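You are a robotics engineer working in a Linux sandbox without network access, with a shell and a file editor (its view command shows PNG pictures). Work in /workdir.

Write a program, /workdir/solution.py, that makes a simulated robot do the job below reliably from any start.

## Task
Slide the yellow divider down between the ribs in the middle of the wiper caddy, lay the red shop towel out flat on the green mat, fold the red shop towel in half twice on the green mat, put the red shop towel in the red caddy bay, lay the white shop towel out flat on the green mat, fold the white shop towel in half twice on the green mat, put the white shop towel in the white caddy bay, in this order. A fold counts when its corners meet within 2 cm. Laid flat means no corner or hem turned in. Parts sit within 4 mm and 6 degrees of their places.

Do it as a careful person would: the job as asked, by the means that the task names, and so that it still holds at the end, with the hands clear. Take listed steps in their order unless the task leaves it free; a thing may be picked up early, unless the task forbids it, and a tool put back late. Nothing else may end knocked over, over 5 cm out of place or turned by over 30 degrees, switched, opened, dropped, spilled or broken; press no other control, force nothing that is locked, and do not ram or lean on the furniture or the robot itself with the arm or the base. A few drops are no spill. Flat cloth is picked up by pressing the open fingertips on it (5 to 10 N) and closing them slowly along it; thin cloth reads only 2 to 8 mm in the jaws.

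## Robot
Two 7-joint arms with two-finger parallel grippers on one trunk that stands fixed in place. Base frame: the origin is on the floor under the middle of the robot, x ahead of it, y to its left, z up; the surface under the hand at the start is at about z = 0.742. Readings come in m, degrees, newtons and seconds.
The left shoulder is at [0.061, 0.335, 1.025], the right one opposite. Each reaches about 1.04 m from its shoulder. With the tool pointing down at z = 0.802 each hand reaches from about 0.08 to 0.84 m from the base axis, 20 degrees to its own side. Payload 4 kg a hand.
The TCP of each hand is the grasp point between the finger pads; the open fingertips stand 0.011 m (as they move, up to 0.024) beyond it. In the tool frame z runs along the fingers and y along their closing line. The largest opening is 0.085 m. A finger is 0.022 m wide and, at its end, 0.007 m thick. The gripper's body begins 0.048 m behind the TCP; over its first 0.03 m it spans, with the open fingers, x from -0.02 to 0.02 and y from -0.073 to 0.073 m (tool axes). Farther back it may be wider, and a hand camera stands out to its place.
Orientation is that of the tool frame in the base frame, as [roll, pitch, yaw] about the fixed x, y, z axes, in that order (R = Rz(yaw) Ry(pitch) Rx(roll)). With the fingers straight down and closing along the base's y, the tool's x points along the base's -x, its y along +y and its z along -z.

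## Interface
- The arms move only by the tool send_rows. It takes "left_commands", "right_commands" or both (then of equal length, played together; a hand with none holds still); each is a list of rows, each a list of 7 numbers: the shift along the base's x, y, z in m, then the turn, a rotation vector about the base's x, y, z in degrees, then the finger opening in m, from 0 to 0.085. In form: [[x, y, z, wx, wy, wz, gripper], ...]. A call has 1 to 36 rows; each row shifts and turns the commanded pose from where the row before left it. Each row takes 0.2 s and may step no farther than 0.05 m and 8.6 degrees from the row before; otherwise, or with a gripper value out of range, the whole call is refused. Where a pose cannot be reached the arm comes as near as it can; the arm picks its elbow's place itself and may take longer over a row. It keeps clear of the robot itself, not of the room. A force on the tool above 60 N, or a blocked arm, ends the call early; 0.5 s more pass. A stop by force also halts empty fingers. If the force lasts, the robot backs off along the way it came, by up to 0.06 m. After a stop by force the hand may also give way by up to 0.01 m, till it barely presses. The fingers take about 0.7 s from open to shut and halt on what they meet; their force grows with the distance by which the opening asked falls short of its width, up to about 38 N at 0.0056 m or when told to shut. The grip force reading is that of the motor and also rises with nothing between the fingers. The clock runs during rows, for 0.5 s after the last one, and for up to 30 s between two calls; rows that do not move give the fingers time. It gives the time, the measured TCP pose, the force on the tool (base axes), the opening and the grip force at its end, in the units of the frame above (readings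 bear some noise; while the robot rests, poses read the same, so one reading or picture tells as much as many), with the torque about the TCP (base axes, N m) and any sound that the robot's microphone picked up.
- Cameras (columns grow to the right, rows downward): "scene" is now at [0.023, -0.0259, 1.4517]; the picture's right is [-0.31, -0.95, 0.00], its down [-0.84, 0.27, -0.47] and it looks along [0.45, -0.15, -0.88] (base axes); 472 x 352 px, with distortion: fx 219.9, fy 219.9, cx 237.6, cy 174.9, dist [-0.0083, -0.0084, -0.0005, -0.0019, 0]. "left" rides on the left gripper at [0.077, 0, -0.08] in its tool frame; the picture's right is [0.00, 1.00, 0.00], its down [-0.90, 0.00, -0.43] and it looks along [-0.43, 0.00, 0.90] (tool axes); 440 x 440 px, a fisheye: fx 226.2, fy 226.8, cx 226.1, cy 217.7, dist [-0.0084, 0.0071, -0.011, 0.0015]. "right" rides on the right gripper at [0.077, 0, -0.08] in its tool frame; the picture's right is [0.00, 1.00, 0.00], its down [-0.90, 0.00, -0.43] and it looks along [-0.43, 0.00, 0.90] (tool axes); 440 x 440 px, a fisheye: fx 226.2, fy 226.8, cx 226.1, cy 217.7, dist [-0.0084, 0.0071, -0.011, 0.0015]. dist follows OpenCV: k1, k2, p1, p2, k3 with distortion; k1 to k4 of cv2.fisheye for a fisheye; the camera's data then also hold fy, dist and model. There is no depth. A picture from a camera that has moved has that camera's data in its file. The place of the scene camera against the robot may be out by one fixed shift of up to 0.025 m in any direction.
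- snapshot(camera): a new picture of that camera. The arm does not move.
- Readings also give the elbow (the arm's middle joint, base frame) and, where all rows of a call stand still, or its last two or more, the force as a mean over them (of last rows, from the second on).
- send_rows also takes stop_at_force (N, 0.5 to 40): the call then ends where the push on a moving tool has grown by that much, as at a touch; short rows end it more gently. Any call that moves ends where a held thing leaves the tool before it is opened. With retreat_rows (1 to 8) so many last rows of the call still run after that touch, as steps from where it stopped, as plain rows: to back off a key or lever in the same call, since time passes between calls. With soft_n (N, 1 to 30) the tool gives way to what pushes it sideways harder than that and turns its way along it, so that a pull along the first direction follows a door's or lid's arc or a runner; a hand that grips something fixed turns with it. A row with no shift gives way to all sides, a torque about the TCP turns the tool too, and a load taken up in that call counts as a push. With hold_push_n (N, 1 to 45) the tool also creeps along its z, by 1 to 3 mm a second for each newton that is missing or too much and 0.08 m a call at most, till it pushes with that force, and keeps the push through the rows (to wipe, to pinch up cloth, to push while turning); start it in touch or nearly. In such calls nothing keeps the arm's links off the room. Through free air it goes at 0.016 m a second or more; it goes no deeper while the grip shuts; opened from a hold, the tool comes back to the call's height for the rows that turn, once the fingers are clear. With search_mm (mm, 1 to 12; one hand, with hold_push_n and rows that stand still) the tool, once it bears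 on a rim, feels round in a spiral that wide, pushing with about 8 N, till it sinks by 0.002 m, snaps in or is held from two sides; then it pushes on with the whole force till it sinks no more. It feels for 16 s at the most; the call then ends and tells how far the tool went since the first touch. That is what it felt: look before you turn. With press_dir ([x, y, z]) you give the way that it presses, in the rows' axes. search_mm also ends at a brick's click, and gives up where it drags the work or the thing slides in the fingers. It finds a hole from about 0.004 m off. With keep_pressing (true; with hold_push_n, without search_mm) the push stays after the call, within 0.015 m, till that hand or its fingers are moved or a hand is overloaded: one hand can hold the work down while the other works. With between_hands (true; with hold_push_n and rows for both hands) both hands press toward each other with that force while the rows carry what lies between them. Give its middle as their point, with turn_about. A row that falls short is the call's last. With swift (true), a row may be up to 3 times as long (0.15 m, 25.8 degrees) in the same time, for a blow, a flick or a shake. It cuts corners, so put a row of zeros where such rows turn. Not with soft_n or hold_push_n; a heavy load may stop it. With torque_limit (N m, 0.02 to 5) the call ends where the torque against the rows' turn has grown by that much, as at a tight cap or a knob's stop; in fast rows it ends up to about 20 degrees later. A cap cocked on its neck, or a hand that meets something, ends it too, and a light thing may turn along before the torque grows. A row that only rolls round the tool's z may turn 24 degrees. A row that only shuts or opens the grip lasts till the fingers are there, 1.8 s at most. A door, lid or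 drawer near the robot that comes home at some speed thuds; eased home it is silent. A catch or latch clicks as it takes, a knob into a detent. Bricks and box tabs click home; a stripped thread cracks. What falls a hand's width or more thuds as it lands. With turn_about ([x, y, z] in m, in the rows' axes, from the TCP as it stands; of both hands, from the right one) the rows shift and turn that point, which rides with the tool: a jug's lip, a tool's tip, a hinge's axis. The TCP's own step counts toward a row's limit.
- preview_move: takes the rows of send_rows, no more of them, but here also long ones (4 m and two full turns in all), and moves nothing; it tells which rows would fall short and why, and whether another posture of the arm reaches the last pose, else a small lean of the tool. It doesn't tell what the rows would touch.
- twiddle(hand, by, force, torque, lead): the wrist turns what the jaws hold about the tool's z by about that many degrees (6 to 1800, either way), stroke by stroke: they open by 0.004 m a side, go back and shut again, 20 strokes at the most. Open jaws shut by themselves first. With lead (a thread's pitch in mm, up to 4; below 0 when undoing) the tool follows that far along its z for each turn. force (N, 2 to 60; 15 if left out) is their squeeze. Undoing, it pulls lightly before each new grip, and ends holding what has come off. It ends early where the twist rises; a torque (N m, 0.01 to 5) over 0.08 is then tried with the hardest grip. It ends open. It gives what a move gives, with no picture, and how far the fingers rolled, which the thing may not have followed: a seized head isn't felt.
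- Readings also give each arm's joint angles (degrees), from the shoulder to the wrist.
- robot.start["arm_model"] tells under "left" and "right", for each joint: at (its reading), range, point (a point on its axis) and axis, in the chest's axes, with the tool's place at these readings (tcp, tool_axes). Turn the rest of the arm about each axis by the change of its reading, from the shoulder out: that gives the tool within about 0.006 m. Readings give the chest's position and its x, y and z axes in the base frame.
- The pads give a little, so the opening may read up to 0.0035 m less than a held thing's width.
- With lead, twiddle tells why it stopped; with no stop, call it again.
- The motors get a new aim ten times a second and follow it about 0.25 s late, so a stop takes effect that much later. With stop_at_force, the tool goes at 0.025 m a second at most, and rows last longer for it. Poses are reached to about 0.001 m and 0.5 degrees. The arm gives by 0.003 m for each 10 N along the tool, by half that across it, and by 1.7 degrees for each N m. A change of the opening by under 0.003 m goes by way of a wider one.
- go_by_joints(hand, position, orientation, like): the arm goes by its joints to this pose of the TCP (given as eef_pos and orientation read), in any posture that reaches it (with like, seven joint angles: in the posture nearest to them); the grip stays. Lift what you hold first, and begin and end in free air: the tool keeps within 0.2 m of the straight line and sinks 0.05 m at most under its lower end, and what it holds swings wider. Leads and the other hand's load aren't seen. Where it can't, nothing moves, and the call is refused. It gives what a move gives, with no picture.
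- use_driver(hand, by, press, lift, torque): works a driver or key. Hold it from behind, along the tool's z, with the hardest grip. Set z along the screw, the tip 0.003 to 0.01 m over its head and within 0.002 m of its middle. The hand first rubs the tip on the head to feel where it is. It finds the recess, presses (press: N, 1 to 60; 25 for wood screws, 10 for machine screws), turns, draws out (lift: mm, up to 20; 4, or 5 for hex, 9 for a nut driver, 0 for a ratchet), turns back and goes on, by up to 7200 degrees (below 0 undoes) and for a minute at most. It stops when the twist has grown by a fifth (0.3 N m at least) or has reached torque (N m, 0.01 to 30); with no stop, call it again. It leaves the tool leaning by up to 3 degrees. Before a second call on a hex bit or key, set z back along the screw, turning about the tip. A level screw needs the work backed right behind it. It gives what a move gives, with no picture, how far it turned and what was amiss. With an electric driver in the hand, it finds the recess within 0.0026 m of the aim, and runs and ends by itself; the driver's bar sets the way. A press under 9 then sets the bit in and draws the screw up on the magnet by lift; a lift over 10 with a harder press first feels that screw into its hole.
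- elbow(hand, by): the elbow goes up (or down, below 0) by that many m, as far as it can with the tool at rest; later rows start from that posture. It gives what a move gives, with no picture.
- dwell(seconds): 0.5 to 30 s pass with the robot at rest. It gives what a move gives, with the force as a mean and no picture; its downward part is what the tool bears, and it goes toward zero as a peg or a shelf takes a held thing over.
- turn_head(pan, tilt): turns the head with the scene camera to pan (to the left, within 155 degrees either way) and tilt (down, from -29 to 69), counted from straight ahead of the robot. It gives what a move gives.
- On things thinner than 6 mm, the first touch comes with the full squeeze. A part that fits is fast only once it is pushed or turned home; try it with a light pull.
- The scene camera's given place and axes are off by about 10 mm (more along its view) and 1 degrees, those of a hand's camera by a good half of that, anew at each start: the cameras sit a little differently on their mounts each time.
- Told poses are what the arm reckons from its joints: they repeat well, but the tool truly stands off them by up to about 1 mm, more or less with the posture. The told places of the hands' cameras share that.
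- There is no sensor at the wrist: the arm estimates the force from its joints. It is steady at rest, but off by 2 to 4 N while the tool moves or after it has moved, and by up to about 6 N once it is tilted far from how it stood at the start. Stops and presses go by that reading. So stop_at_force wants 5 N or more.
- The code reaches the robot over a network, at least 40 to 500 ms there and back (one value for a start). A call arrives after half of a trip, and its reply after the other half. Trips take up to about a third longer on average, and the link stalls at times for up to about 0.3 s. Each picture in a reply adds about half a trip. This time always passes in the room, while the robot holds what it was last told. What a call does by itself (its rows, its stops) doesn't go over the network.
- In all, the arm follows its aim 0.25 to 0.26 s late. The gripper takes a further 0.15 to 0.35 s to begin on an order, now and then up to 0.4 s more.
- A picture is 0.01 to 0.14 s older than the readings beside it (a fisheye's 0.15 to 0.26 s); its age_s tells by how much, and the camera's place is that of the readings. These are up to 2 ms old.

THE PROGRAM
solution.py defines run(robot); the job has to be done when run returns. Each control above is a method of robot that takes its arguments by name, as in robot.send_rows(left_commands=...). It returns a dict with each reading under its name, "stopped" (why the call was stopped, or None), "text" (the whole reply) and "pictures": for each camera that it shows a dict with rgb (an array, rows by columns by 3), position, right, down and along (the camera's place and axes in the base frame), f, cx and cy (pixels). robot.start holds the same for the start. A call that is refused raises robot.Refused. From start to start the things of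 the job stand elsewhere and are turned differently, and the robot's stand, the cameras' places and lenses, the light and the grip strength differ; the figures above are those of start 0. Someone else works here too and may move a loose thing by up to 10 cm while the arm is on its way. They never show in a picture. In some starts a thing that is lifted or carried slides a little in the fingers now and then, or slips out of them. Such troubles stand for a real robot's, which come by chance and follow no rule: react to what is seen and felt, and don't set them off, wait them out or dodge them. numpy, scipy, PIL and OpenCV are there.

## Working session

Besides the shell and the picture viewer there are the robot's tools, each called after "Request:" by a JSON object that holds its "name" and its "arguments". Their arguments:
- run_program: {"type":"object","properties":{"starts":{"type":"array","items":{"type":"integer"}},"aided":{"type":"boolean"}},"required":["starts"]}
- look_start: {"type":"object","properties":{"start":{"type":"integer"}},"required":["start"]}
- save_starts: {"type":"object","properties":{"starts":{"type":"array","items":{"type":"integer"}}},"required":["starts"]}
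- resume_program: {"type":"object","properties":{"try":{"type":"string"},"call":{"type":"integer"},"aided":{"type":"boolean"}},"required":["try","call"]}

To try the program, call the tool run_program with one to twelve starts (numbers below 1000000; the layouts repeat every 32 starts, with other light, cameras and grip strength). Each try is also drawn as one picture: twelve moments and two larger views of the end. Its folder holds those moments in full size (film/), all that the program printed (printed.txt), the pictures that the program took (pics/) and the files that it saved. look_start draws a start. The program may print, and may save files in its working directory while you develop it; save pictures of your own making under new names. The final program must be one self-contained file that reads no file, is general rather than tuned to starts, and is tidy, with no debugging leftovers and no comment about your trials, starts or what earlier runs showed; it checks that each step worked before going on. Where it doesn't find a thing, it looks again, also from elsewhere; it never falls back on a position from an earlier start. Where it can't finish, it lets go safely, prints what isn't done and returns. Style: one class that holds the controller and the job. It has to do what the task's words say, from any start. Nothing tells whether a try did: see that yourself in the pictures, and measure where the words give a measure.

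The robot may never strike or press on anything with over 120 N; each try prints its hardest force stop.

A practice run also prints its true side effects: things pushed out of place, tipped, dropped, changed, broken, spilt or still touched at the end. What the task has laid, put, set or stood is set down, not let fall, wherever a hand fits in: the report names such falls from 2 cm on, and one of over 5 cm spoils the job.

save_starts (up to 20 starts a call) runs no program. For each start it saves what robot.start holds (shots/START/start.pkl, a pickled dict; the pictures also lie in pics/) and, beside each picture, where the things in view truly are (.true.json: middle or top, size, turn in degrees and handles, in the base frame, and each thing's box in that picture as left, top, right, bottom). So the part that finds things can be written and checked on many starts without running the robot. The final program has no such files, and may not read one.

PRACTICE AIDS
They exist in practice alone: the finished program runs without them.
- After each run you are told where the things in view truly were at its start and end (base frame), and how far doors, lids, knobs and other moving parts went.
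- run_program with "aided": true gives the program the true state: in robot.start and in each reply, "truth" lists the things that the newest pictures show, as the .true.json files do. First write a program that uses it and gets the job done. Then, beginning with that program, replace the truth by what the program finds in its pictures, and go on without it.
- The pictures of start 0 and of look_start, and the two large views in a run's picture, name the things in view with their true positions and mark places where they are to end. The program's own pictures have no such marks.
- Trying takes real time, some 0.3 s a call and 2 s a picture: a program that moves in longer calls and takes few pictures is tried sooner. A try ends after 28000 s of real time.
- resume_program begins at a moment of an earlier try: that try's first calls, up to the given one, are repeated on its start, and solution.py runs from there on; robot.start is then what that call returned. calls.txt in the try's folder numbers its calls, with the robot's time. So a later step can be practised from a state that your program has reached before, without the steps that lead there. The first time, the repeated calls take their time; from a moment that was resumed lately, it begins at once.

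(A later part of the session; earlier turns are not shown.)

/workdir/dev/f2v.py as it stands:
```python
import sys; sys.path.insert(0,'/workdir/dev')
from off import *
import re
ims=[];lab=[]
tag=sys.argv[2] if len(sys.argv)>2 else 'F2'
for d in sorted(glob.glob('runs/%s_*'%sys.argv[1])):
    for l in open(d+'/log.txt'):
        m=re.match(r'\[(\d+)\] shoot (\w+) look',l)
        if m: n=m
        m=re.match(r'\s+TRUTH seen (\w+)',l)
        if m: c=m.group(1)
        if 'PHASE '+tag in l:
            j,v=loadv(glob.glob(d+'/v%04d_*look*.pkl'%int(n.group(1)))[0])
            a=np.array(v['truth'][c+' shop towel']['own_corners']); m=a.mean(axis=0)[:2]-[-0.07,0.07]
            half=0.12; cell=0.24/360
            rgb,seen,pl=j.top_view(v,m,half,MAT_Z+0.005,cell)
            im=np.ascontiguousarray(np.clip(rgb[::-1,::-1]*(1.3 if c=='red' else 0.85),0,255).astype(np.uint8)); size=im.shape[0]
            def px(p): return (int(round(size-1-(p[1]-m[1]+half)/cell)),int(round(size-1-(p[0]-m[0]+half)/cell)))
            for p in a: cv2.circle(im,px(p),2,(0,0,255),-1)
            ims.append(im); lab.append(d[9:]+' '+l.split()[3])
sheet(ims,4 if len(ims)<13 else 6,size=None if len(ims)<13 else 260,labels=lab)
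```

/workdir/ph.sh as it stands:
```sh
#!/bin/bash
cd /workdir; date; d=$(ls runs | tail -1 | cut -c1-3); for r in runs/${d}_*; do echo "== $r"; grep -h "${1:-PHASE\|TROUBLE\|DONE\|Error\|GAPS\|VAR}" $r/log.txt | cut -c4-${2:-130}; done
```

```bash
cd /workdir; ./ph.sh 'PHASE flat\|PHASE F\|PHASE hang\|PHASE stowed\|PHASE taken\|TROUBLE\|Error\|VAR' 150 | sed 's/PHASE //' | grep -v 'if s.robot'; python3 dev/f2v.py 091
```

```text
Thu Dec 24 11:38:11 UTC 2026
== runs/091_start0
VAR {'SECOND_SHIFT': 0.0}
flat red t 151.0 sides [301. 296. 292. 298.] diag [428. 411.] z [1. 1. 1. 2.] top 0.75 open 1.0
flat red t 165.5 sides [296. 292. 297. 296.] diag [412. 423.] z [1. 1. 1. 1.] top 0.749 open 0.96
F1 max 13 x [ -5  -4  11  -2] y [-152 -147 150 150] z [  6   4   1   1] at [443 -110] top 0.753 0.51 gap 85.1 85.1
hanging max 26 x [  5   7  -1 -10] y [-10  -8   8  10] z [ 30  24  27  35] at [454  78] top 0.92 0.1 gap 2.1 1.8
F2 max 17 x [  1   8  -2  -8] y [ -7   4   2   0] z [  1   1   1   2] at [452 -10] top 0.772 0.28 gap 85.1 85.1
taken max 16 x [  1   8  -2  -7] y [ -6   4   2  -1] z [  1   1   1   2] at [453 -10] top 0.788 0.24 gap 85.1 2.4
stowed max 45 x [ 10   6  12 -28] y [ -0   5   7 -11] z [  3   3   6   3] at [562 -407] top 0.785 0.28 gap 85.1 85.1
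== runs/091_start1
VAR {'SECOND_SHIFT': 0.003}
flat red t 133.9 sides [301. 289. 295. 298.] diag [423. 414.] z [1. 1. 1. 4.] top 0.751 open 0.99
flat red t 147.9 sides [297. 289. 298. 297.] diag [413. 422.] z [1. 1. 1. 7.] top 0.749 open 0.97
F1 max 5 x [ -2   1   3  -2] y [-150 -150 150 152] z [  1   1   1   2] at [440 -62] top 0.755 0.52 gap 85.1 85.1
hanging max 43 x [  3   9  -0 -11] y [-17 -14  10  22] z [ 33  26  29  38] at [456  79] top 0.921 0.11 gap 2.0 1.7
F2 max 20 x [ -0  10  -2  -8] y [ -7   5   4  -1] z [  1   1   1   2] at [454 -11] top 0.782 0.28 gap 85.1 84.8
taken max 20 x [  0  10  -2  -8] y [ -6   6   4  -3] z [  1   1   1   2] at [454  -9] top 0.776 0.25 gap 85.1 2.3
stowed max 22 x [  0   8   2 -10] y [  2   3   5  -9] z [  3   3   3   3] at [544 -360] top 0.774 0.26 gap 85.1 84.8
== runs/091_start14
VAR {'SECOND_SHIFT': 0.0}
TROUBLE in drag a pinch caught nothing
flat white t 154.1 sides [296. 293. 292. 301.] diag [425. 410.] z [1. 4. 1. 1.] top 0.749 open 0.98
flat white t 154.1 sides [296. 293. 292. 301.] diag [425. 410.] z [1. 4. 1. 1.] top 0.749 open 0.98
F1 max 17 x [ -4  -2   6   0] y [-157 -140 153 145] z [  1   1   2   2] at [442 -21] top 0.757 0.53 gap 85.3 85.3
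hanging max 168 x [-73  62  79 -68] y [ 18 -60  26  16] z [ 28   1   1  75] at [516  86] top 0.926 0.16 gap 1.5 1.5
F2 max 240 x [-96  56 130 -92] y [ -7  14  42 -50] z [  3   1   3   2] at [536  17] top 0.776 0.36 gap 85.3 85.3
== runs/091_start15
VAR {'SECOND_SHIFT': 0.003}
flat red t 142.2 sides [303. 297. 291. 300.] diag [426. 415.] z [1. 1. 1. 3.] top 0.75 open 1.0
flat red t 156.4 sides [296. 294. 294. 296.] diag [411. 423.] z [1. 1. 1. 7.] top 0.749 open 0.96
F1 max 6 x [ -4  -3   6   0] y [-151 -148 149 151] z [  3   1   1   2] at [442 -111] top 0.754 0.52 gap 84.8 85.3
hanging max 32 x [  3   8  -3  -9] y [-12 -12  10  14] z [ 33  26  30  36] at [453  76] top 0.92 0.11 gap 2.4 1.5
F2 max 21 x [ -4  10   0  -6] y [-10   4   4   2] z [  1   1   1   1] at [453 -12] top 0.771 0.26 gap 84.8 85.3
taken max 21 x [ -4  10   0  -6] y [-10   5   3   2] z [  1   1   1   1] at [452 -15] top 0.789 0.23 gap 84.8 2.4
stowed max 29 x [-10  -2  17  -5] y [ -5  -2   6   2] z [  3   4   4   4] at [606 -409] top 0.774 0.27 gap 84.8 85.3
== runs/091_start18
VAR {'SECOND_SHIFT': 0.0}
TROUBLE in hang_and_lay a pinch caught nothing
TROUBLE in hang_and_lay a pinch caught nothing
eoutError
== runs/091_start2
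VAR {'SECOND_SHIFT': 0.0}
TROUBLE in hang_and_lay a pinch caught nothing
TROUBLE in hang_and_lay a pinch caught nothing
eoutError
== runs/091_start21
VAR {'SECOND_SHIFT': 0.003}
flat red t 207.6 sides [298. 296. 288. 300.] diag [428. 407.] z [ 1.  1.  2. 10.] top 0.752 open 0.99
flat red t 222.7 sides [293. 295. 291. 298.] diag [415. 418.] z [ 1.  1.  1. 12.] top 0.754 open 0.98
F1 max 10 x [ -0   0   2  -2] y [-149 -148 150 148] z [  4  14   2   1] at [600 -59] top 0.756 0.52 gap 85.2 85.2
TROUBLE in fold_again a pose was out of reach
 raise RuntimeError(self.now["stopped"] or "a pose was out of reach")
timeError: a pose was out of reach
== runs/091_start23
VAR {'SECOND_SHIFT': 0.0}
flat red t 104.0 sides [288. 297. 297. 295.] diag [418. 414.] z [1. 7. 1. 4.] top 0.752 open 0.99
flat red t 104.0 sides [288. 297. 297. 295.] diag [418. 414.] z [1. 7. 1. 4.] top 0.752 open 0.99
F1 max 12 x [-12  -9   9  11] y [-142 -152 145 148] z [  6   1   1   3] at [451 -155] top 0.758 0.52 gap 85.3 85.3
hanging max 47 x [  1   4  -4  -2] y [-24 -14  16  23] z [ 45  28  29  41] at [455  70] top 0.923 0.12 gap 2.4 1.5
F2 max 18 x [  2   5  -4  -2] y [-10   7   7  -4] z [  1   1   1   4] at [456 -15] top 0.777 0.28 gap 85.3 85.3
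taken max 16 x [  2   4  -4  -2] y [ -8   8   7  -6] z [  1   1   1   4] at [456 -10] top 0.78 0.25 gap 85.3 2.0
stowed max 21 x [  4  -5 -10  10] y [  0   4   0  -6] z [  3   3   3   6] at [521 -472] top 0.781 0.27 gap 85.3 85.3
== runs/091_start3
VAR {'SECOND_SHIFT': 0.003}
flat white t 206.5 sides [298. 296. 295. 302.] diag [430. 412.] z [1. 3. 1. 1.] top 0.749 open 0.99
flat white t 220.9 sides [299. 300. 298. 303.] diag [427. 422.] z [1. 3. 1. 1.] top 0.749 open 1.0
F1 max 34 x [-16  16   1  -0] y [-145 -155 142 157] z [  1   1   1   1] at [440 -46] top 0.756 0.53 gap 85.3 85.3
hanging max 115 x [-62  39  15   9] y [  7 -32   7  19] z [ 40   1  20  24] at [494  81] top 0.918 0.11 gap 1.6 2.4
F2 max 130 x [-74  54  14   7] y [-24   1  11  11] z [  1   1   2   3] at [499  -9] top 0.765 0.34 gap 85.3 85.3
== runs/091_start5
VAR {'SECOND_SHIFT': 0.003}
TROUBLE in drag a pinch caught nothing
TROUBLE in drag a pinch caught nothing
flat white t 182.7 sides [291. 298. 296. 293.] diag [421. 412.] z [1. 1. 1. 1.] top 0.751 open 0.98
flat white t 182.7 sides [291. 298. 296. 293.] diag [421. 412.] z [1. 1. 1. 1.] top 0.751 open 0.98
F1 max 4 x [ -3  -1   1   2] y [-150 -146 150 146] z [  1   1   1   2] at [441 -46] top 0.756 0.52 gap 85.3 85.3
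hanging max 32 x [-10  -6   8   8] y [-13 -12  12  13] z [ 29  29  26  35] at [460  78] top 0.917 0.09 gap 2.0 2.0
F2 max 20 x [-10  -7   8   9] y [ -4  -0   4  -0] z [  6   6   5   6] at [457 -10] top 0.761 0.28 gap 85.3 84.7
taken max 19 x [-10  -6   6   8] y [  0   4   2  -6] z [  5   5   5   5] at [450 -12] top 0.773 0.23 gap 85.3 2.4
stowed max 21 x [ -3   2  -2   4] y [  8  10  -6 -12] z [  8   8   5   6] at [378 -322] top 0.765 0.27 gap 85.3 85.3
== runs/091_start7
VAR {'SECOND_SHIFT': 0.0}
flat red t 173.1 sides [302. 292. 288. 296.] diag [423. 411.] z [1. 1. 1. 4.] top 0.749 open 0.97
flat red t 190.0 sides [296. 288. 294. 297.] diag [410. 421.] z [1. 1. 1. 4.] top 0.749 open 0.97
F1 max 12 x [ -4   8   0  -4] y [-147 -151 145 154] z [  1   1   1   1] at [446 -66] top 0.757 0.51 gap 85.1 85.1
hanging max 17 x [ -4   4   6  -6] y [ -4  -5   1   7] z [ 33  26  28  32] at [460  79] top 0.921 0.09 gap 2.3 1.9
F2 max 17 x [ -5   6   7  -7] y [ -8   4   4   2] z [  1   1   2   3] at [458 -12] top 0.77 0.27 gap 85.1 85.1
taken max 19 x [ -5   7   8 -10] y [ -7   5   4  -1] z [  1   1   2   2] at [458  -6] top 0.786 0.24 gap 85.1 1.9
stowed max 54 x [-10  18  18 -26] y [-14  15  11 -12] z [  3  21  13   3] at [654 -342] top 0.787 0.29 gap 85.1 84.7
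== runs/091_start9
VAR {'SECOND_SHIFT': 0.003}
flat white t 166.2 sides [293. 298. 295. 294.] diag [427. 407.] z [1. 3. 1. 1.] top 0.75 open 0.98
flat white t 181.2 sides [297. 301. 299. 300.] diag [426. 421.] z [1. 3. 1. 1.] top 0.748 open 1.0
F1 max 11 x [ -2   2   2  -3] y [-154 -144 151 148] z [  1   1   1   1] at [441 -49] top 0.755 0.52 gap 84.8 85.2
hanging max 155 x [-83  60  61 -37] y [ -0 -54  28  26] z [ 26   1   1  38] at [527  68] top 0.92 0.14 gap 1.9 1.9
F2 max 190 x [-100  68  86 -54] y [-10  -2  23 -10] z [  1   1   1   1] at [546   0] top 0.775 0.36 gap 85.2 85.2
```

```bash
cd /workdir && wc -l src/*.py && cat src/00_head.py src/10_motion.py
```

```text
   91 src/00_head.py
  184 src/10_motion.py
  153 src/20_camera.py
   90 src/30_mat.py
  116 src/40_divider.py
  245 src/41_divider.py
   87 src/50_towel.py
  314 src/60_spread.py
  127 src/70_fold.py
   56 src/80_job.py
    4 src/90_run.py
 1467 total
"""Fits the divider into the wiper caddy, then spreads, folds and stows both shop towels."""
import itertools

import cv2
import numpy as np
from scipy.ndimage import gaussian_filter1d
from scipy.optimize import least_squares
from scipy.spatial.transform import Rotation

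HANDS = ("left", "right")
SIDE = {"left": 1.0, "right": -1.0}
OTHER = {"left": "right", "right": "left"}

# The robot (m). A pose is [x, y, z, yaw, lean x, lean y, opening]: the yaw turns the hand that
# points straight down, and the lean (degrees) tips its wrist toward +x or +y.
SHOULDER = np.array([0.06, 0.33, 1.025])
WRIST_TO_TCP = 0.31
WRIST_RANGE = (0.275, 0.718)
POINTING_DOWN = Rotation.from_euler("xyz", [180, 0, 180], degrees=True)
PARKED_JOINTS = [-30.0, 21.0, 0.0, 87.0, 0.0, 72.0, 120.0]
DOWN = [0.0, 0.0, -1.0]
OPEN = 0.085
FINGERTIP = 0.024
FINGER_WIDTH = 0.022

# The things (m).
MAT_Z = 0.742
TABLE_Z = MAT_Z - 0.002
TRAVEL_Z = MAT_Z + 0.13
MAT_SIZE = np.array([0.365, 0.4])
TOWEL_SIDE = 0.298
TOUCH_Z = MAT_Z + FINGERTIP + 0.003
PINCH_GAP = 0.045
TAIL = 0.014
LANDING = (30.0, 0.004)
# How each fold's line is held: both hands' lean away from the other and turn against the line,
# how far each draws it out, and how far the hems are dragged when it is laid down.
FIRST_FOLD = {"leans": (0.0, 0.0), "turns": (0.0, -180.0), "taut": 0.004, "drag": 0.03}
SECOND_FOLD = {"leans": (27.0, 6.0), "turns": (-180.0, -360.0), "taut": 0.002, "drag": 0.05}
STRIPE_SHARE = 0.7
SKEW = 0.008
SECOND_SHIFT = 0.002
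SIDE_INSET = 0.014
HEM_INSET = 0.008
CREASE_INSET = 0.018
STRAIGHTEN = 1.5
STOW_TILT = 1.5
STOW_PUSH = 14.0
FOLD_TILT = 30.0
STOW_GAP = 0.04
STOW_BEYOND = 0.007
STOW_ASIDE = 0.012
STOW_DRIFT = 1.1
SQUEEZE_STEP = 0.005
DIVIDER_SIZE = np.array([0.194, 0.006, 0.06])
DIVIDER_CORNERS = np.array(list(itertools.product((-0.5, 0.5), repeat=3))) * DIVIDER_SIZE
# How freely a fit shifts (m) and turns (degrees) the divider on its length, thickness and height.
STANDING = np.array([0.03, 0.03, 0.0003, 0.2, 0.2, 10.0])
LOOSE = np.array([0.03, 0.03, 0.03, 30.0, 15.0, 15.0])
HELD = np.array([0.02, 0.003, 0.0001, 0.1, 0.05, 1.0])
SEATED = np.array([0.003, 0.0005, 0.02, 0.1, 3.0, 0.1])
CADDY_FLOOR_Z = TABLE_Z + 0.004
CADDY_RIM_Z = TABLE_Z + 0.045
SEATED_Z = CADDY_FLOOR_Z + DIVIDER_SIZE[2] / 2
CADDY_SIZE = np.array([0.4, 0.204])
BAY_OFFSET = 0.1
LABEL_SIZE = np.array([0.165, 0.17])

# Colours as log(R/G) and log(B/G), counted from the table top's.
TABLE_TINT = np.array([0.2, -0.28])
TINTS = (("table", (0.0, 0.0)), ("green", (-0.57, 0.04)), ("red", (0.5, 0.22)),
         ("white", (-0.18, 0.26)), ("yellow", (0.03, -0.8)), ("yellow", (-0.17, -0.27)))


class TowelJob:
    """Moves the two arms, reads their cameras and does the job step by step.

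    A step that goes wrong raises RuntimeError; the caller makes the hands safe and tries again.
    """

    def __init__(self, robot):
        self.robot = robot
        self.now = robot.start
        self.aim = {hand: self.measured(hand, 0.0, OPEN) for hand in HANDS}
        self.mount_error = {hand: np.zeros(6) for hand in HANDS}
        self.survey = []
        self.mat = None
        self.caddy = None
        self.towel_view = None
        self.hem_side = -1

    # ------------------------------------------------------------------ poses

    @staticmethod
    def rotation(pose):
        lean = Rotation.from_rotvec([-pose[5], pose[4], 0.0], degrees=True)
        return lean * Rotation.from_euler("z", pose[3], degrees=True) * POINTING_DOWN

    @staticmethod
    def unit(degrees):
        return np.array([np.cos(np.radians(degrees)), np.sin(np.radians(degrees))])

    @staticmethod
    def bearing(vector):
        return float(np.degrees(np.arctan2(vector[1], vector[0])))

    @staticmethod
    def nearest_turn(angle, to, period=360.0):
        return angle + period * np.round((to - angle) / period)

    @staticmethod
    def altered(pose, by=(0.0, 0.0, 0.0), z=None, gap=None):
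        pose = np.array(pose, float)
        pose[:len(by)] += by
        if z is not None:
            pose[2] = z
        if gap is not None:
            pose[6] = gap
        return pose

    def pose_of(self, at, rotation, near_yaw, gap):
        up = -rotation.apply([0.0, 0.0, 1.0])
        lean = np.degrees(np.arccos(np.clip(up[2], -1, 1))) * up[:2] / (np.hypot(*up[:2]) + 1e-12)
        pose = np.r_[at, 0.0, lean, gap]
        yaw = (self.rotation(pose).inv() * rotation).as_rotvec(degrees=True)[2]
        pose[3] = self.nearest_turn(-yaw, near_yaw)
        return pose

    def measured(self, hand, near_yaw=None, gap=None):
        rotation = Rotation.from_euler("xyz", self.now[hand + "_orientation"], degrees=True)
        if near_yaw is None:
            near_yaw, gap = self.aim[hand][3], self.aim[hand][6]
        return self.pose_of(self.now[hand + "_eef_pos"], rotation, near_yaw, gap)

    @staticmethod
    def tipping(axis):
        """The least rotation that takes the vertical onto the line of this axis."""
        hinge = np.cross([0.0, 0.0, np.sign(axis[2])], axis)
        return Rotation.from_rotvec(hinge / np.sinc(np.arccos(min(abs(axis[2]), 1.0)) / np.pi))

    def turned(self, pose, turn, about):
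        return self.pose_of(about + turn.apply(pose[:3] - about), turn * self.rotation(pose), pose[3], pose[6])

    def backed_off(self, pose, distance):
        return self.altered(pose, by=self.rotation(pose).apply([0.0, 0.0, -distance]))

    def shortfall(self, hand, pose):
        """The shift that brings the wrist of this pose into the range that the arm serves."""
        arm = pose[:3] - self.rotation(pose).apply([0.0, 0.0, WRIST_TO_TCP]) - SHOULDER * [1.0, SIDE[hand], 1.0]
        length = np.linalg.norm(arm)
        return arm * (np.clip(length, *WRIST_RANGE) / length - 1.0)

    def overreach(self, hand, pose):
        return np.linalg.norm(self.shortfall(hand, pose))

    def within_reach(self, hand, pose):
        shift = self.shortfall(hand, pose)
        return self.altered(pose, by=shift * max(1.0 - 0.006 / (np.linalg.norm(shift) + 1e-9), 0.0))

    def reach(self, hand, at, yaw, gap, lean=(0.0, 0.0), pivot=FINGERTIP):
        """An upright hand at `at`, leaned as far as it takes about a point `pivot` below its TCP."""
        inward = SHOULDER[:2] * [1.0, SIDE[hand]] - np.asarray(at[:2])
        inward /= np.linalg.norm(inward)
        poses = []
        for more in sorted(range(-20, 46), key=abs):
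            pose = np.r_[at, yaw, lean + more * inward, gap]
            pose[:3] -= self.rotation(pose).apply([0.0, 0.0, pivot]) + [0.0, 0.0, pivot]
            if not self.overreach(hand, pose):
                return pose
            poses.append(pose)
        return min(poses, key=lambda pose: self.overreach(hand, pose))

    def gap(self, hand):
        return self.now[hand + "_finger_gap"]

    def force(self, hand):
        return np.array(self.now[hand + "_wrist_force"])

    # ------------------------------------------------------------------ moving

    def plan(self, legs):
        """Cuts legs into rows of poses. A leg holds a pose for each hand that moves, and may hold
        `step` (m a row), `rows` (the least number) and `ramp` (the opening changes gradually)."""
        hands = [hand for hand in HANDS if any(hand in leg for leg in legs)]
        tracks = {hand: [self.aim[hand]] for hand in hands}
        for leg in legs:
            ends = {hand: (tracks[hand][-1], leg.get(hand, tracks[hand][-1])) for hand in hands}
            count = leg.get("rows", 1)
            for start, end in ends.values():
                turn = abs(end[3] - start[3]) + np.linalg.norm(end[4:6] - start[4:6])
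                count = max(count, np.linalg.norm(end[:3] - start[:3]) / leg.get("step", 0.042),
                            turn / 8.2)
            count = int(np.ceil(count))
            for hand, (start, end) in ends.items():
                for pose in np.linspace(start, end, count + 1)[1:]:
                    pose = self.within_reach(hand, pose) if hand in leg else pose
                    tracks[hand].append(pose if leg.get("ramp") else self.altered(pose, gap=end[6]))
        return tracks

    def rows_of(self, track):
        return [[*map(float, end[:3] - start[:3]),
                 *map(float, (self.rotation(end) * self.rotation(start).inv()).as_rotvec(degrees=True)),
                 float(np.clip(end[6], 0.0, OPEN))] for start, end in zip(track, track[1:])]

    def attempt(self, *legs, **options):
        """Plays the legs, and tells whether they were played to their end."""
        tracks = self.plan(legs)
        for first in range(0, len(next(iter(tracks.values()))) - 1, 36):
            parts = {hand: track[first:first + 37] for hand, track in tracks.items()}
            rows = {hand + "_commands": self.rows_of(part) for hand, part in parts.items()}
            self.now = self.robot.send_rows(**rows, **options)
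            cut = bool(self.now["stopped"]) or "out of reach" in self.now["text"]
            for hand, part in parts.items():
                self.follow(hand, part, cut, "hold_push_n" in options)
            if cut:
                return False
        return True

    def follow(self, hand, track, cut, pushed):
        """Keeps the aim in step with the robot's own commanded pose."""
        if cut:
            here = np.array(self.now[hand + "_eef_pos"])
            rotation = Rotation.from_euler("xyz", self.now[hand + "_orientation"], degrees=True)
            reached = min(track, key=lambda pose: np.linalg.norm(pose[:3] - here)
                          + 0.1 * (self.rotation(pose) * rotation.inv()).magnitude())
            self.aim[hand] = self.measured(hand, reached[3], reached[6])
            return
        self.aim[hand] = track[-1].copy()
        actual = self.measured(hand)
        if pushed:
            self.aim[hand][2] = actual[2] - 0.0008 * self.force(hand)[2]
        elif np.linalg.norm(self.force(hand)) < 3.5:
            if np.linalg.norm(actual[:3] - self.aim[hand][:3]) > 0.002:
                self.aim[hand][:3] = actual[:3]
            if np.linalg.norm(actual[3:6] - self.aim[hand][3:6]) > 0.8:
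                self.aim[hand][3:6] = actual[3:6]

    def move(self, *legs, **options):
        if not self.attempt(*legs, **options):
            raise RuntimeError(self.now["stopped"] or "a pose was out of reach")

    def parking(self, hand):
        """A pose out of the other arm's way."""
        return self.reach(hand, [0.45, 0.55 * SIDE[hand], MAT_Z + 0.27], 90.0 * SIDE[hand], OPEN)

    def unwind(self, hand):
        """Parks the hand by way of its joints, which brings the arm into its roomiest posture."""
        pose = self.parking(hand)
        orientation = self.rotation(pose).as_euler("xyz", degrees=True)
        try:
            self.now = self.robot.go_by_joints(hand=hand, position=pose[:3].tolist(),
                                               orientation=orientation.tolist(), like=PARKED_JOINTS)
        except self.robot.Refused:
            return
        self.aim[hand] = self.measured(hand, pose[3], self.aim[hand][6])

    def fly(self, settle=0, **goals):
        """Takes empty hands to their goals, rising clear of the things on the table first."""
        for last in (False, True):
            low = [hand for hand in goals if self.aim[hand][2] < TRAVEL_Z - 0.01]
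            legs = [{hand: self.altered(self.aim[hand], z=TRAVEL_Z) for hand in low}] if low else []
            legs.append({hand: self.altered(goal, z=max(goal[2], TRAVEL_Z)) for hand, goal in goals.items()})
            if any(goal[2] < TRAVEL_Z for goal in goals.values()):
                legs.append({**goals, "step": 0.03})
            if settle:
                legs.append({**goals, "rows": settle})
            if self.attempt(*legs):
                return
            if last or self.now["stopped"]:
                raise RuntimeError(self.now["stopped"] or "a pose was out of reach")
            self.attempt({hand: self.altered(self.aim[hand], z=max(self.aim[hand][2], TRAVEL_Z + 0.08))
                          for hand in goals})
            for hand in goals:
                self.unwind(hand)
```

```bash
cd /workdir && cat src/60_spread.py
```

```text
    # ------------------------------------------------------------------ pinching cloth

    def bite(self, outline, corner, outward, inward, tail):
        """Where the jaws' middle goes at a corner, with up to `tail` of cloth beyond the outer
        finger. The jaws close along `outward`, and `inward` leads from the corner along that hem."""
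        offsets = np.arange(0.05, -0.15, -0.002)
        for aside in np.arange(0.009, 0.06, 0.003):
            on = np.array([self.depth_in(outline, corner + aside * inward + k * outward) > 0 for k in offsets])
            hem = int(np.argmax(on))
            spare = 0.002 * np.argmin(np.r_[on[hem:], False]) - PINCH_GAP - 0.006
            if spare >= 0.005:
                return corner + (aside + 0.004) * inward + (offsets[hem] - min(tail, spare) - PINCH_GAP / 2) * outward
        return corner + 0.025 * (inward - outward)

    @staticmethod
    def fingertip(gap):
        """How far the fingertips stand beyond the TCP at this opening."""
        return FINGERTIP - 0.013 * (gap / OPEN) ** 2.5

    def tip_of(self, pose):
        return pose[:3] + self.rotation(pose).apply([0.0, 0.0, self.fingertip(pose[6])])

    def touching(self, hand, at, yaws, gap=PINCH_GAP, liked=0.0, tilt=(0.0, 0.0)):
        """The pose that sets both fingertips down at `at`. To reach it the hand may lean, but only
        about the jaws' closing line, since both fingers have to bear on the cloth."""
        poses = []
        for lean, yaw in itertools.product(sorted(range(-30, 46, 3), key=lambda lean: abs(lean - liked)), yaws):
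            pose = np.r_[at, MAT_Z + 0.003, yaw, lean * self.unit(yaw) + tilt, gap]
            pose[:3] -= self.rotation(pose).apply([0.0, 0.0, self.fingertip(gap)])
            edge = np.clip(lean / 10, -1, 1) * FINGER_WIDTH / 2 * np.cos(np.radians(lean))
            pose[:3] += np.r_[-0.6 * edge * self.unit(yaw), FINGER_WIDTH / 2 * abs(np.sin(np.radians(lean)))]
            poses.append(pose)
        return min(poses, key=lambda pose: max(self.overreach(hand, pose), 0.003))

    def still_there(self, hand, colour, outline):
        """Whether the hand's camera sees the towel where its outline was."""
        rgb, seen, places = self.top_view(self.shoot(hand), self.aim[hand], 0.09, MAT_Z + 0.006, 0.004)
        depth = np.apply_along_axis(lambda point: self.depth_in(outline, point), 2, places)
        bare = (self.mask_of(rgb, "table") | self.mask_of(rgb, "green"))[seen & (depth > 0.008)]
        cloth = self.mask_of(rgb, colour)[seen & (depth < -0.015) & (depth > -0.03)]
        return bare.sum() <= 0.1 * bare.size and cloth.sum() <= 0.35 * cloth.size

    def pinch(self, colour, outline, grasps, push=8.0, drift=(0.0, 0.0)):
        """Presses the open fingertips of one or both hands on the cloth and draws them together."""
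        self.set_on(colour, outline, grasps)
        self.squeeze(grasps, push, drift)

    def set_on(self, colour, outline, grasps, waiting=None):
        """Sets the open fingertips down on the towel, after a look whether it has been moved."""
        goals = {hand: self.altered(grasps[hand], by=[0.0, 0.0, 0.06]) if hand in grasps else self.parking(hand)
                 for hand in HANDS if not self.holds_cloth(hand)}
        self.fly(settle=1, **{**goals, **(waiting or {})})
        if not self.still_there(next(iter(grasps)), colour, outline):
            raise RuntimeError(f"the {colour} towel was not where it had been seen")
        self.move({**{hand: self.altered(pose, by=[0.0, 0.0, 0.012]) for hand, pose in grasps.items()}, "step": 0.02},
                  {**grasps, "step": 0.006})

    def squeeze(self, grasps, push, drift=(0.0, 0.0)):
        """Shuts the jaws slowly while they press on the cloth, then eases off and grips firmly."""
        width = max(self.aim[hand][6] for hand in grasps)
        for settle in (4, 1, 1):
            gap = max(map(self.gap, grasps))
            legs = [{**self.raised(grasps, 0.0, gap), "rows": settle}]
            for left in np.linspace(gap, 0.0, max(int(gap / SQUEEZE_STEP), 1) + 1)[1:]:
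                shift = np.r_[np.multiply(drift, (gap - left) / width), self.fingertip(left) - self.fingertip(gap)]
                legs.append({hand: self.altered(self.aim[hand], by=shift, gap=left) for hand in grasps})
            if self.attempt(*legs, hold_push_n=push, press_dir=DOWN) or max(map(self.gap, grasps)) < 0.012:
                break
        self.take_hold(grasps)
        if min(map(self.gap, grasps)) < 0.001:
            raise RuntimeError("a pinch caught nothing")

    def take_hold(self, hands):
        """Eases the shut fingers off the mat and makes them grip firmly."""
        eased = {hand: self.altered(self.aim[hand], z=self.measured(hand)[2] + 0.001, gap=0.0) for hand in hands}
        self.let_go({**eased, "rows": 2})
        for _ in range(2):
            weak = [hand for hand in hands if self.now[hand + "_grasp_force"] < 13]
            if weak:
                self.attempt({hand: self.altered(eased[hand], gap=self.gap(hand) + 0.0032) for hand in weak},
                             {hand: eased[hand] for hand in weak})
        for hand in hands:
            self.aim[hand][6] = 0.0

    def scoop(self, hand, colour, outline, edge, way, width, beyond, lean, push, drift):
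        """Takes all layers at an edge that faces `way`: the inner finger holds them down, and the
        outer one scrapes over the mat from `beyond` the edge and curls them up."""
        out = self.unit(way)
        for _ in range(2):
            edge = edge + self.depth_in(outline, edge) * out
        yaw = self.nearest_turn(way + 90, 100 * SIDE[hand], 180)
        grasp = self.touching(hand, edge - (width / 2 - beyond) * out, [yaw], width, tilt=lean * out)
        self.pinch(colour, outline, {hand: grasp}, push, -drift * (width / 2 - 0.003) * out)

    def holds_cloth(self, hand):
        return self.aim[hand][6] == 0.0 and self.gap(hand) > 0.0008

    def raised(self, hands, height, gap=None):
        return {hand: self.altered(self.aim[hand], by=[0.0, 0.0, height], gap=gap) for hand in hands}

    def carry(self, *legs):
        """Moves with cloth in the jaws, and checks that it is still there."""
        hands = [hand for hand in HANDS if any(hand in leg for leg in legs)]
        if not self.attempt(*legs) or min(map(self.gap, hands)) < 0.0008:
            raise RuntimeError(self.now["stopped"] or "the cloth could not be carried there")

    def let_go(self, *legs, **options):
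        """Plays legs in which the jaws give up the cloth, also past a stop for that very reason."""
        for leg in legs:
            if not self.attempt(leg, **options) and "left the tool" in (self.now["stopped"] or ""):
                self.attempt(leg, **options)

    # ------------------------------------------------------------------ spreading with one hand

    def towel_place(self):
        """Where on the mat a flat towel is best in reach of both hands."""
        return self.on_mat(np.clip((0.533 - self.mat[0]) / 3, -0.015, 0.015), np.clip(-self.mat[1] / 5, 0.0, 0.028))

    def tip_grasp(self, hand, outline, tip, outward, inward):
        outward = self.unit(self.bearing(outward))
        across = self.unit(self.nearest_turn(self.bearing(outward) + 90, self.bearing(inward), 180))
        yaws = [self.nearest_turn(self.bearing(outward) + 90, turn * SIDE[hand], 180) for turn in (80, 160)]
        return self.touching(hand, self.bite(outline, tip, outward, across, 0.006), yaws)

    def drag(self, colour, outline):
        """Draws the towel onto the mat by its leading corner, which pulls the hems there straight."""
        middle = outline.mean(axis=0)
        hand = "left" if middle[1] > self.mat[1] - 0.03 else "right"
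        lead = -SIDE[hand] * self.unit(self.mat[2] + 90)
        way = 1 if (middle - self.mat[:2]) @ self.unit(self.mat[2]) < 0.08 else -1
        ahead = way * self.unit(self.mat[2])
        corner = max(self.corners_of(outline), key=lambda point: point @ (ahead + lead))
        outward = self.unit(self.bearing(corner - middle)) + 0.7 * lead
        self.pinch(colour, outline, {hand: self.tip_grasp(hand, outline, corner, outward, -ahead)})
        self.carry({**self.raised([hand], 0.05), "step": 0.025})
        end = self.towel_place() + (0.09 - 0.015 * way) * ahead + 0.115 * lead
        entry = end - 0.235 * lead + np.clip((self.aim[hand][:2] - end) @ ahead, -0.2, 0.0) * ahead
        self.trail(hand, entry, 0.09, end)

    def shake_out(self, colour, outline, shunned):
        """Lifts the bunched towel by a tip till it hangs free, and trails it over the mat."""
        middle, choices = outline.mean(axis=0), []
        for hand, tip in itertools.product(HANDS, self.corners_of(outline)):
            grasp = self.tip_grasp(hand, outline, tip, tip - middle, self.mat[:2] - tip)
            score = np.linalg.norm(tip - middle) + (tip - middle) @ [-0.1, 0.1] + 0.02 * SIDE[hand]
            score -= 20 * self.overreach(hand, grasp) + max(self.overhang(tip[None]), 0.0)
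            score -= 0.1 * sum(np.linalg.norm(tip - place) < 0.03 for place in shunned)
            choices.append((score, hand, grasp, tip))
        _, hand, grasp, tip = max(choices, key=lambda choice: choice[0])
        shunned.append(tip)
        self.pinch(colour, outline, {hand: grasp})
        self.carry({**self.raised([hand], 0.15), "step": 0.03})
        self.hang_and_trail(hand)

    def hang_and_trail(self, hand):
        start, end = (0.26, -0.16) if hand == "left" else (-0.18, 0.21)
        left = self.unit(self.mat[2] + 90)
        self.trail(hand, self.towel_place() + start * left, 0.39, self.towel_place() + end * left)

    def trail(self, hand, entry, height, end):
        """Takes what the hand holds from over `entry` down to `end`, and lets it go there."""
        path = [[*entry, TOUCH_Z + height], [*(0.77 * end + 0.23 * entry), TOUCH_Z + 0.05], [*end, TOUCH_Z + 0.006]]
        self.attempt(*({hand: self.reach(hand, point, self.aim[hand][3], 0.0), "step": 0.035} for point in path))
        if self.aim[hand][2] > TOUCH_Z + 0.03:
            self.attempt({hand: self.reach(hand, path[-1], self.aim[hand][3], 0.0), "step": 0.035})
        self.let_go({**self.raised([hand], 0.0, PINCH_GAP), "rows": 3})

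    # ------------------------------------------------------------------ spreading with both hands

    @staticmethod
    def splay(spacing):
        """How far both hands lean apart at this spacing, so that their cameras stay clear."""
        return np.clip((0.235 - spacing) / 0.0034, 0.0, 24.0)

    def pair_places(self, ahead, spacing):
        middle = self.towel_place() + ahead * self.unit(self.mat[2])
        return {hand: middle + SIDE[hand] * spacing / 2 * self.unit(self.mat[2] + 90) for hand in HANDS}

    def pair_at(self, ahead, height, spacing, tilt=0.0):
        """Both hands side by side, `ahead` of the middle of the towel's place and this high over it."""
        yaws = {hand: self.mat[2] + 90 * SIDE[hand] for hand in HANDS}
        return {hand: self.reach(hand, [*at, TOUCH_Z + height], yaws[hand], 0.0,
                                 self.splay(spacing) * self.unit(yaws[hand]) + tilt * self.unit(self.mat[2]))
                for hand, at in self.pair_places(ahead, spacing).items()}

    def spacing_of(self, poses):
        """The distance between the fingertips of both hands in these poses."""
        return np.linalg.norm((self.tip_of(poses["left"]) - self.tip_of(poses["right"]))[:2])

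    def hem_grasps(self, outline, ends, way):
        """The pinches at the left and right ends of a far hem (way 1) or a near one (way -1)."""
        along = self.bearing(ends[0] - ends[1])
        places = [self.bite(outline, end, way * self.unit(along - 90), -SIDE[hand] * self.unit(along), TAIL)
                  for hand, end in zip(HANDS, ends)]
        splay = self.splay(np.linalg.norm(places[0] - places[1]))
        return {hand: self.touching(hand, at, [along - 90 + 90 * SIDE[hand]], liked=splay)
                for hand, at in zip(HANDS, places)}

    def choose_hem(self, outline, liked, shunned):
        """The way, the grasps and the middle of the edge that both hands can best take, or None."""
        choices = []
        for pair in itertools.combinations(self.corners_of(outline), 2):
            ends = np.array(sorted(pair, key=lambda point: -point[1]))
            along, length = self.bearing(ends[0] - ends[1]), np.linalg.norm(ends[0] - ends[1])
            if abs(along - 90) > 55 or length < 0.19 or self.overhang(ends) > 0.06:
                continue
            beyond = (outline - ends[0]) @ self.unit(along - 90)
            way = 1 if beyond.max() < -beyond.min() else -1
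            grasps = self.hem_grasps(outline, ends, way)
            tried = sum(np.linalg.norm(ends.mean(axis=0) - place) < 0.03 for place in shunned)
            if tried < 2 and self.spacing_of(grasps) > 0.16 and max(self.overreach(hand, grasps[hand]) for hand in HANDS) < 0.004:
                cost = abs(along - 90) / 45 + (way != liked) + abs(length - TOWEL_SIDE) / 0.05 + 0.5 * tried
                choices.append((cost + (way * beyond).max() / 0.05, way, grasps, ends.mean(axis=0)))
        return min(choices, key=lambda choice: choice[0])[1:] if choices else None

    def hang_and_lay(self, colour, outline, way, grasps):
        """Lifts the towel by two corners till it hangs free, draws it taut and lays it down."""
        spacing = self.spacing_of(grasps) - 0.012
        widest = TOWEL_SIDE - 0.023 if self.area_of(outline) > 0.8 * TOWEL_SIDE ** 2 else 0.36
        self.pinch(colour, outline, grasps)
        self.carry({**self.raised(HANDS, 0.03), "step": 0.015},
                   self.pair_at(0.0, 0.2, spacing), self.pair_at(-0.19 * way, 0.29, spacing), {"rows": 2})
        if spacing < widest:
            self.attempt({**self.pair_at(-0.19 * way, 0.29, widest), "step": 0.003}, stop_at_force=7)
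        spacing = self.spacing_of(self.aim) - 0.005
        tilt, retreat = LANDING
        self.carry({**self.pair_at(-0.19 * way, 0.26, spacing), "step": 0.02},
                   {**self.pair_at(0.02 * way, 0.055, spacing, -tilt * way), "step": 0.03},
                   {**self.pair_at((0.087 - TAIL + retreat) * way, TAIL + 0.004, spacing, -tilt * way), "step": 0.015},
                   {"rows": 1}, {**self.pair_at((0.087 - TAIL) * way, 0.003, spacing, -tilt * way), "step": 0.008})
        self.stroke_out(way, spacing)

    def stroke_out(self, way, spacing):
        """Presses the pinched hem on the mat and draws its pleat flat between the parting fingers."""
        def pressing(ahead, gap, wider=0.0):
            return {hand: self.touching(hand, at, [self.mat[2] + 90 * SIDE[hand]], gap, self.splay(spacing))
                    for hand, at in self.pair_places((ahead - TAIL) * way, spacing + wider).items()}

        self.carry(pressing(0.087, 0.0))
        self.attempt({**pressing(0.087, 0.0), "rows": 4}, {**pressing(0.125, 0.04, 0.003), "rows": 7, "ramp": True},
                     {**pressing(0.142, 0.068, 0.005), "rows": 6, "ramp": True}, {"rows": 2}, hold_push_n=7)
        self.let_go({**self.raised(HANDS, 0.03, 0.068), "step": 0.015})

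    def pull_apart(self, ends, length):
        """Presses a fingertip on each end of a diagonal and draws it out to this length."""
        along = self.unit(self.bearing(ends[0] - ends[1]))
        stroke = (length - np.linalg.norm(ends[0] - ends[1])) / 2

        def tips(out, height=0.0):
            return {hand: self.reach(hand, [*(end + SIDE[hand] * (out - 0.033) * along), TOUCH_Z + height], 90 * SIDE[hand], 0.0)
                    for hand, end in zip(HANDS, ends)}

        self.fly(**tips(0.0, 0.025))
        self.move({**tips(0.0), "step": 0.01})
        self.attempt({**tips(0.0), "rows": 4}, {**tips(stroke + 0.003), "step": 0.003}, {"rows": 1},
                     hold_push_n=8, press_dir=DOWN)
        self.move({**tips(stroke, -0.002)}, {**tips(stroke, 0.03), "step": 0.01})

    def set_skew(self, colour, outline, skew):
        """Draws out one diagonal of the flat towel, so that the one from the far left is longer than the
        other by `skew`; gives the new outline."""
        corners = self.corners_of(outline)
        lengths = np.linalg.norm(corners[:2] - corners[2:], axis=1)
        missing = skew - (lengths[0] - lengths[1])
        if abs(missing) < 0.007:
            return outline
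        self.pull_apart(corners[[0, 2] if missing > 0 else [1, 3]], 0.424 + np.sign(missing) * skew / 2)
        outline = self.locate_towel(colour, outline.mean(axis=0))
        if not self.is_folded(outline, 0):
            raise RuntimeError(f"the {colour} towel no longer lay flat")
        return outline

    def give_up_cloth(self):
        """Lays down on the mat whatever cloth the hands hold, and opens them."""
        holding = [hand for hand in HANDS if self.holds_cloth(hand)]
        raised = [hand for hand in holding if self.aim[hand][2] > TOUCH_Z + 0.05]
        if len(raised) == 1:
            hand, other = raised[0], OTHER[raised[0]]
            self.attempt({other: self.altered(self.aim[other], z=max(self.aim[other][2], TRAVEL_Z), gap=OPEN)})
            self.attempt({other: self.parking(other)})
            self.hang_and_trail(hand)
        elif raised:
            shift = self.towel_place() - (self.aim["left"][:2] + self.aim["right"][:2]) / 2
            self.attempt({**{hand: self.altered(self.aim[hand], by=shift, z=TOUCH_Z + 0.02) for hand in HANDS}, "step": 0.03})
        self.let_go({**{hand: self.altered(self.aim[hand], gap=max(self.aim[hand][6], PINCH_GAP))
                        for hand in HANDS}, "rows": 3})

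    def spread(self, colour, outline):
        """Lays the towel out flat on the mat and gives its outline."""
        shunned, best, idle, way = [], 0.0, 0, 1
        for turn in range(24):
            if self.unevenness(outline) < min(1.0 + 0.05 * max(turn - 3, 0), 1.25):
                return outline
            openness = self.area_of(outline) / TOWEL_SIDE ** 2
            idle = 0 if openness > min(best + 0.03, 0.75) else idle + 1
            best = max(best, openness)
            hem = self.choose_hem(outline, way, shunned) if idle < 4 else None
            try:
                if hem is not None:
                    shunned.append(hem[2])
                    self.hang_and_lay(colour, outline, *hem[:2])
                elif self.overhang(outline.mean(axis=0)[None]) > 0.0:
                    self.drag(colour, outline)
                else:
                    best = 0.0
                    self.shake_out(colour, outline, shunned)
                place, way, shunned = self.towel_place(), 1 if hem is None else -hem[0], []
            except RuntimeError as trouble:
                print(f"Spreading the {colour} towel again: {trouble}")
                self.give_up_cloth()
                place = outline.mean(axis=0)
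            outline = self.locate_towel(colour, place)
        raise RuntimeError(f"the {colour} towel could not be laid flat")
```

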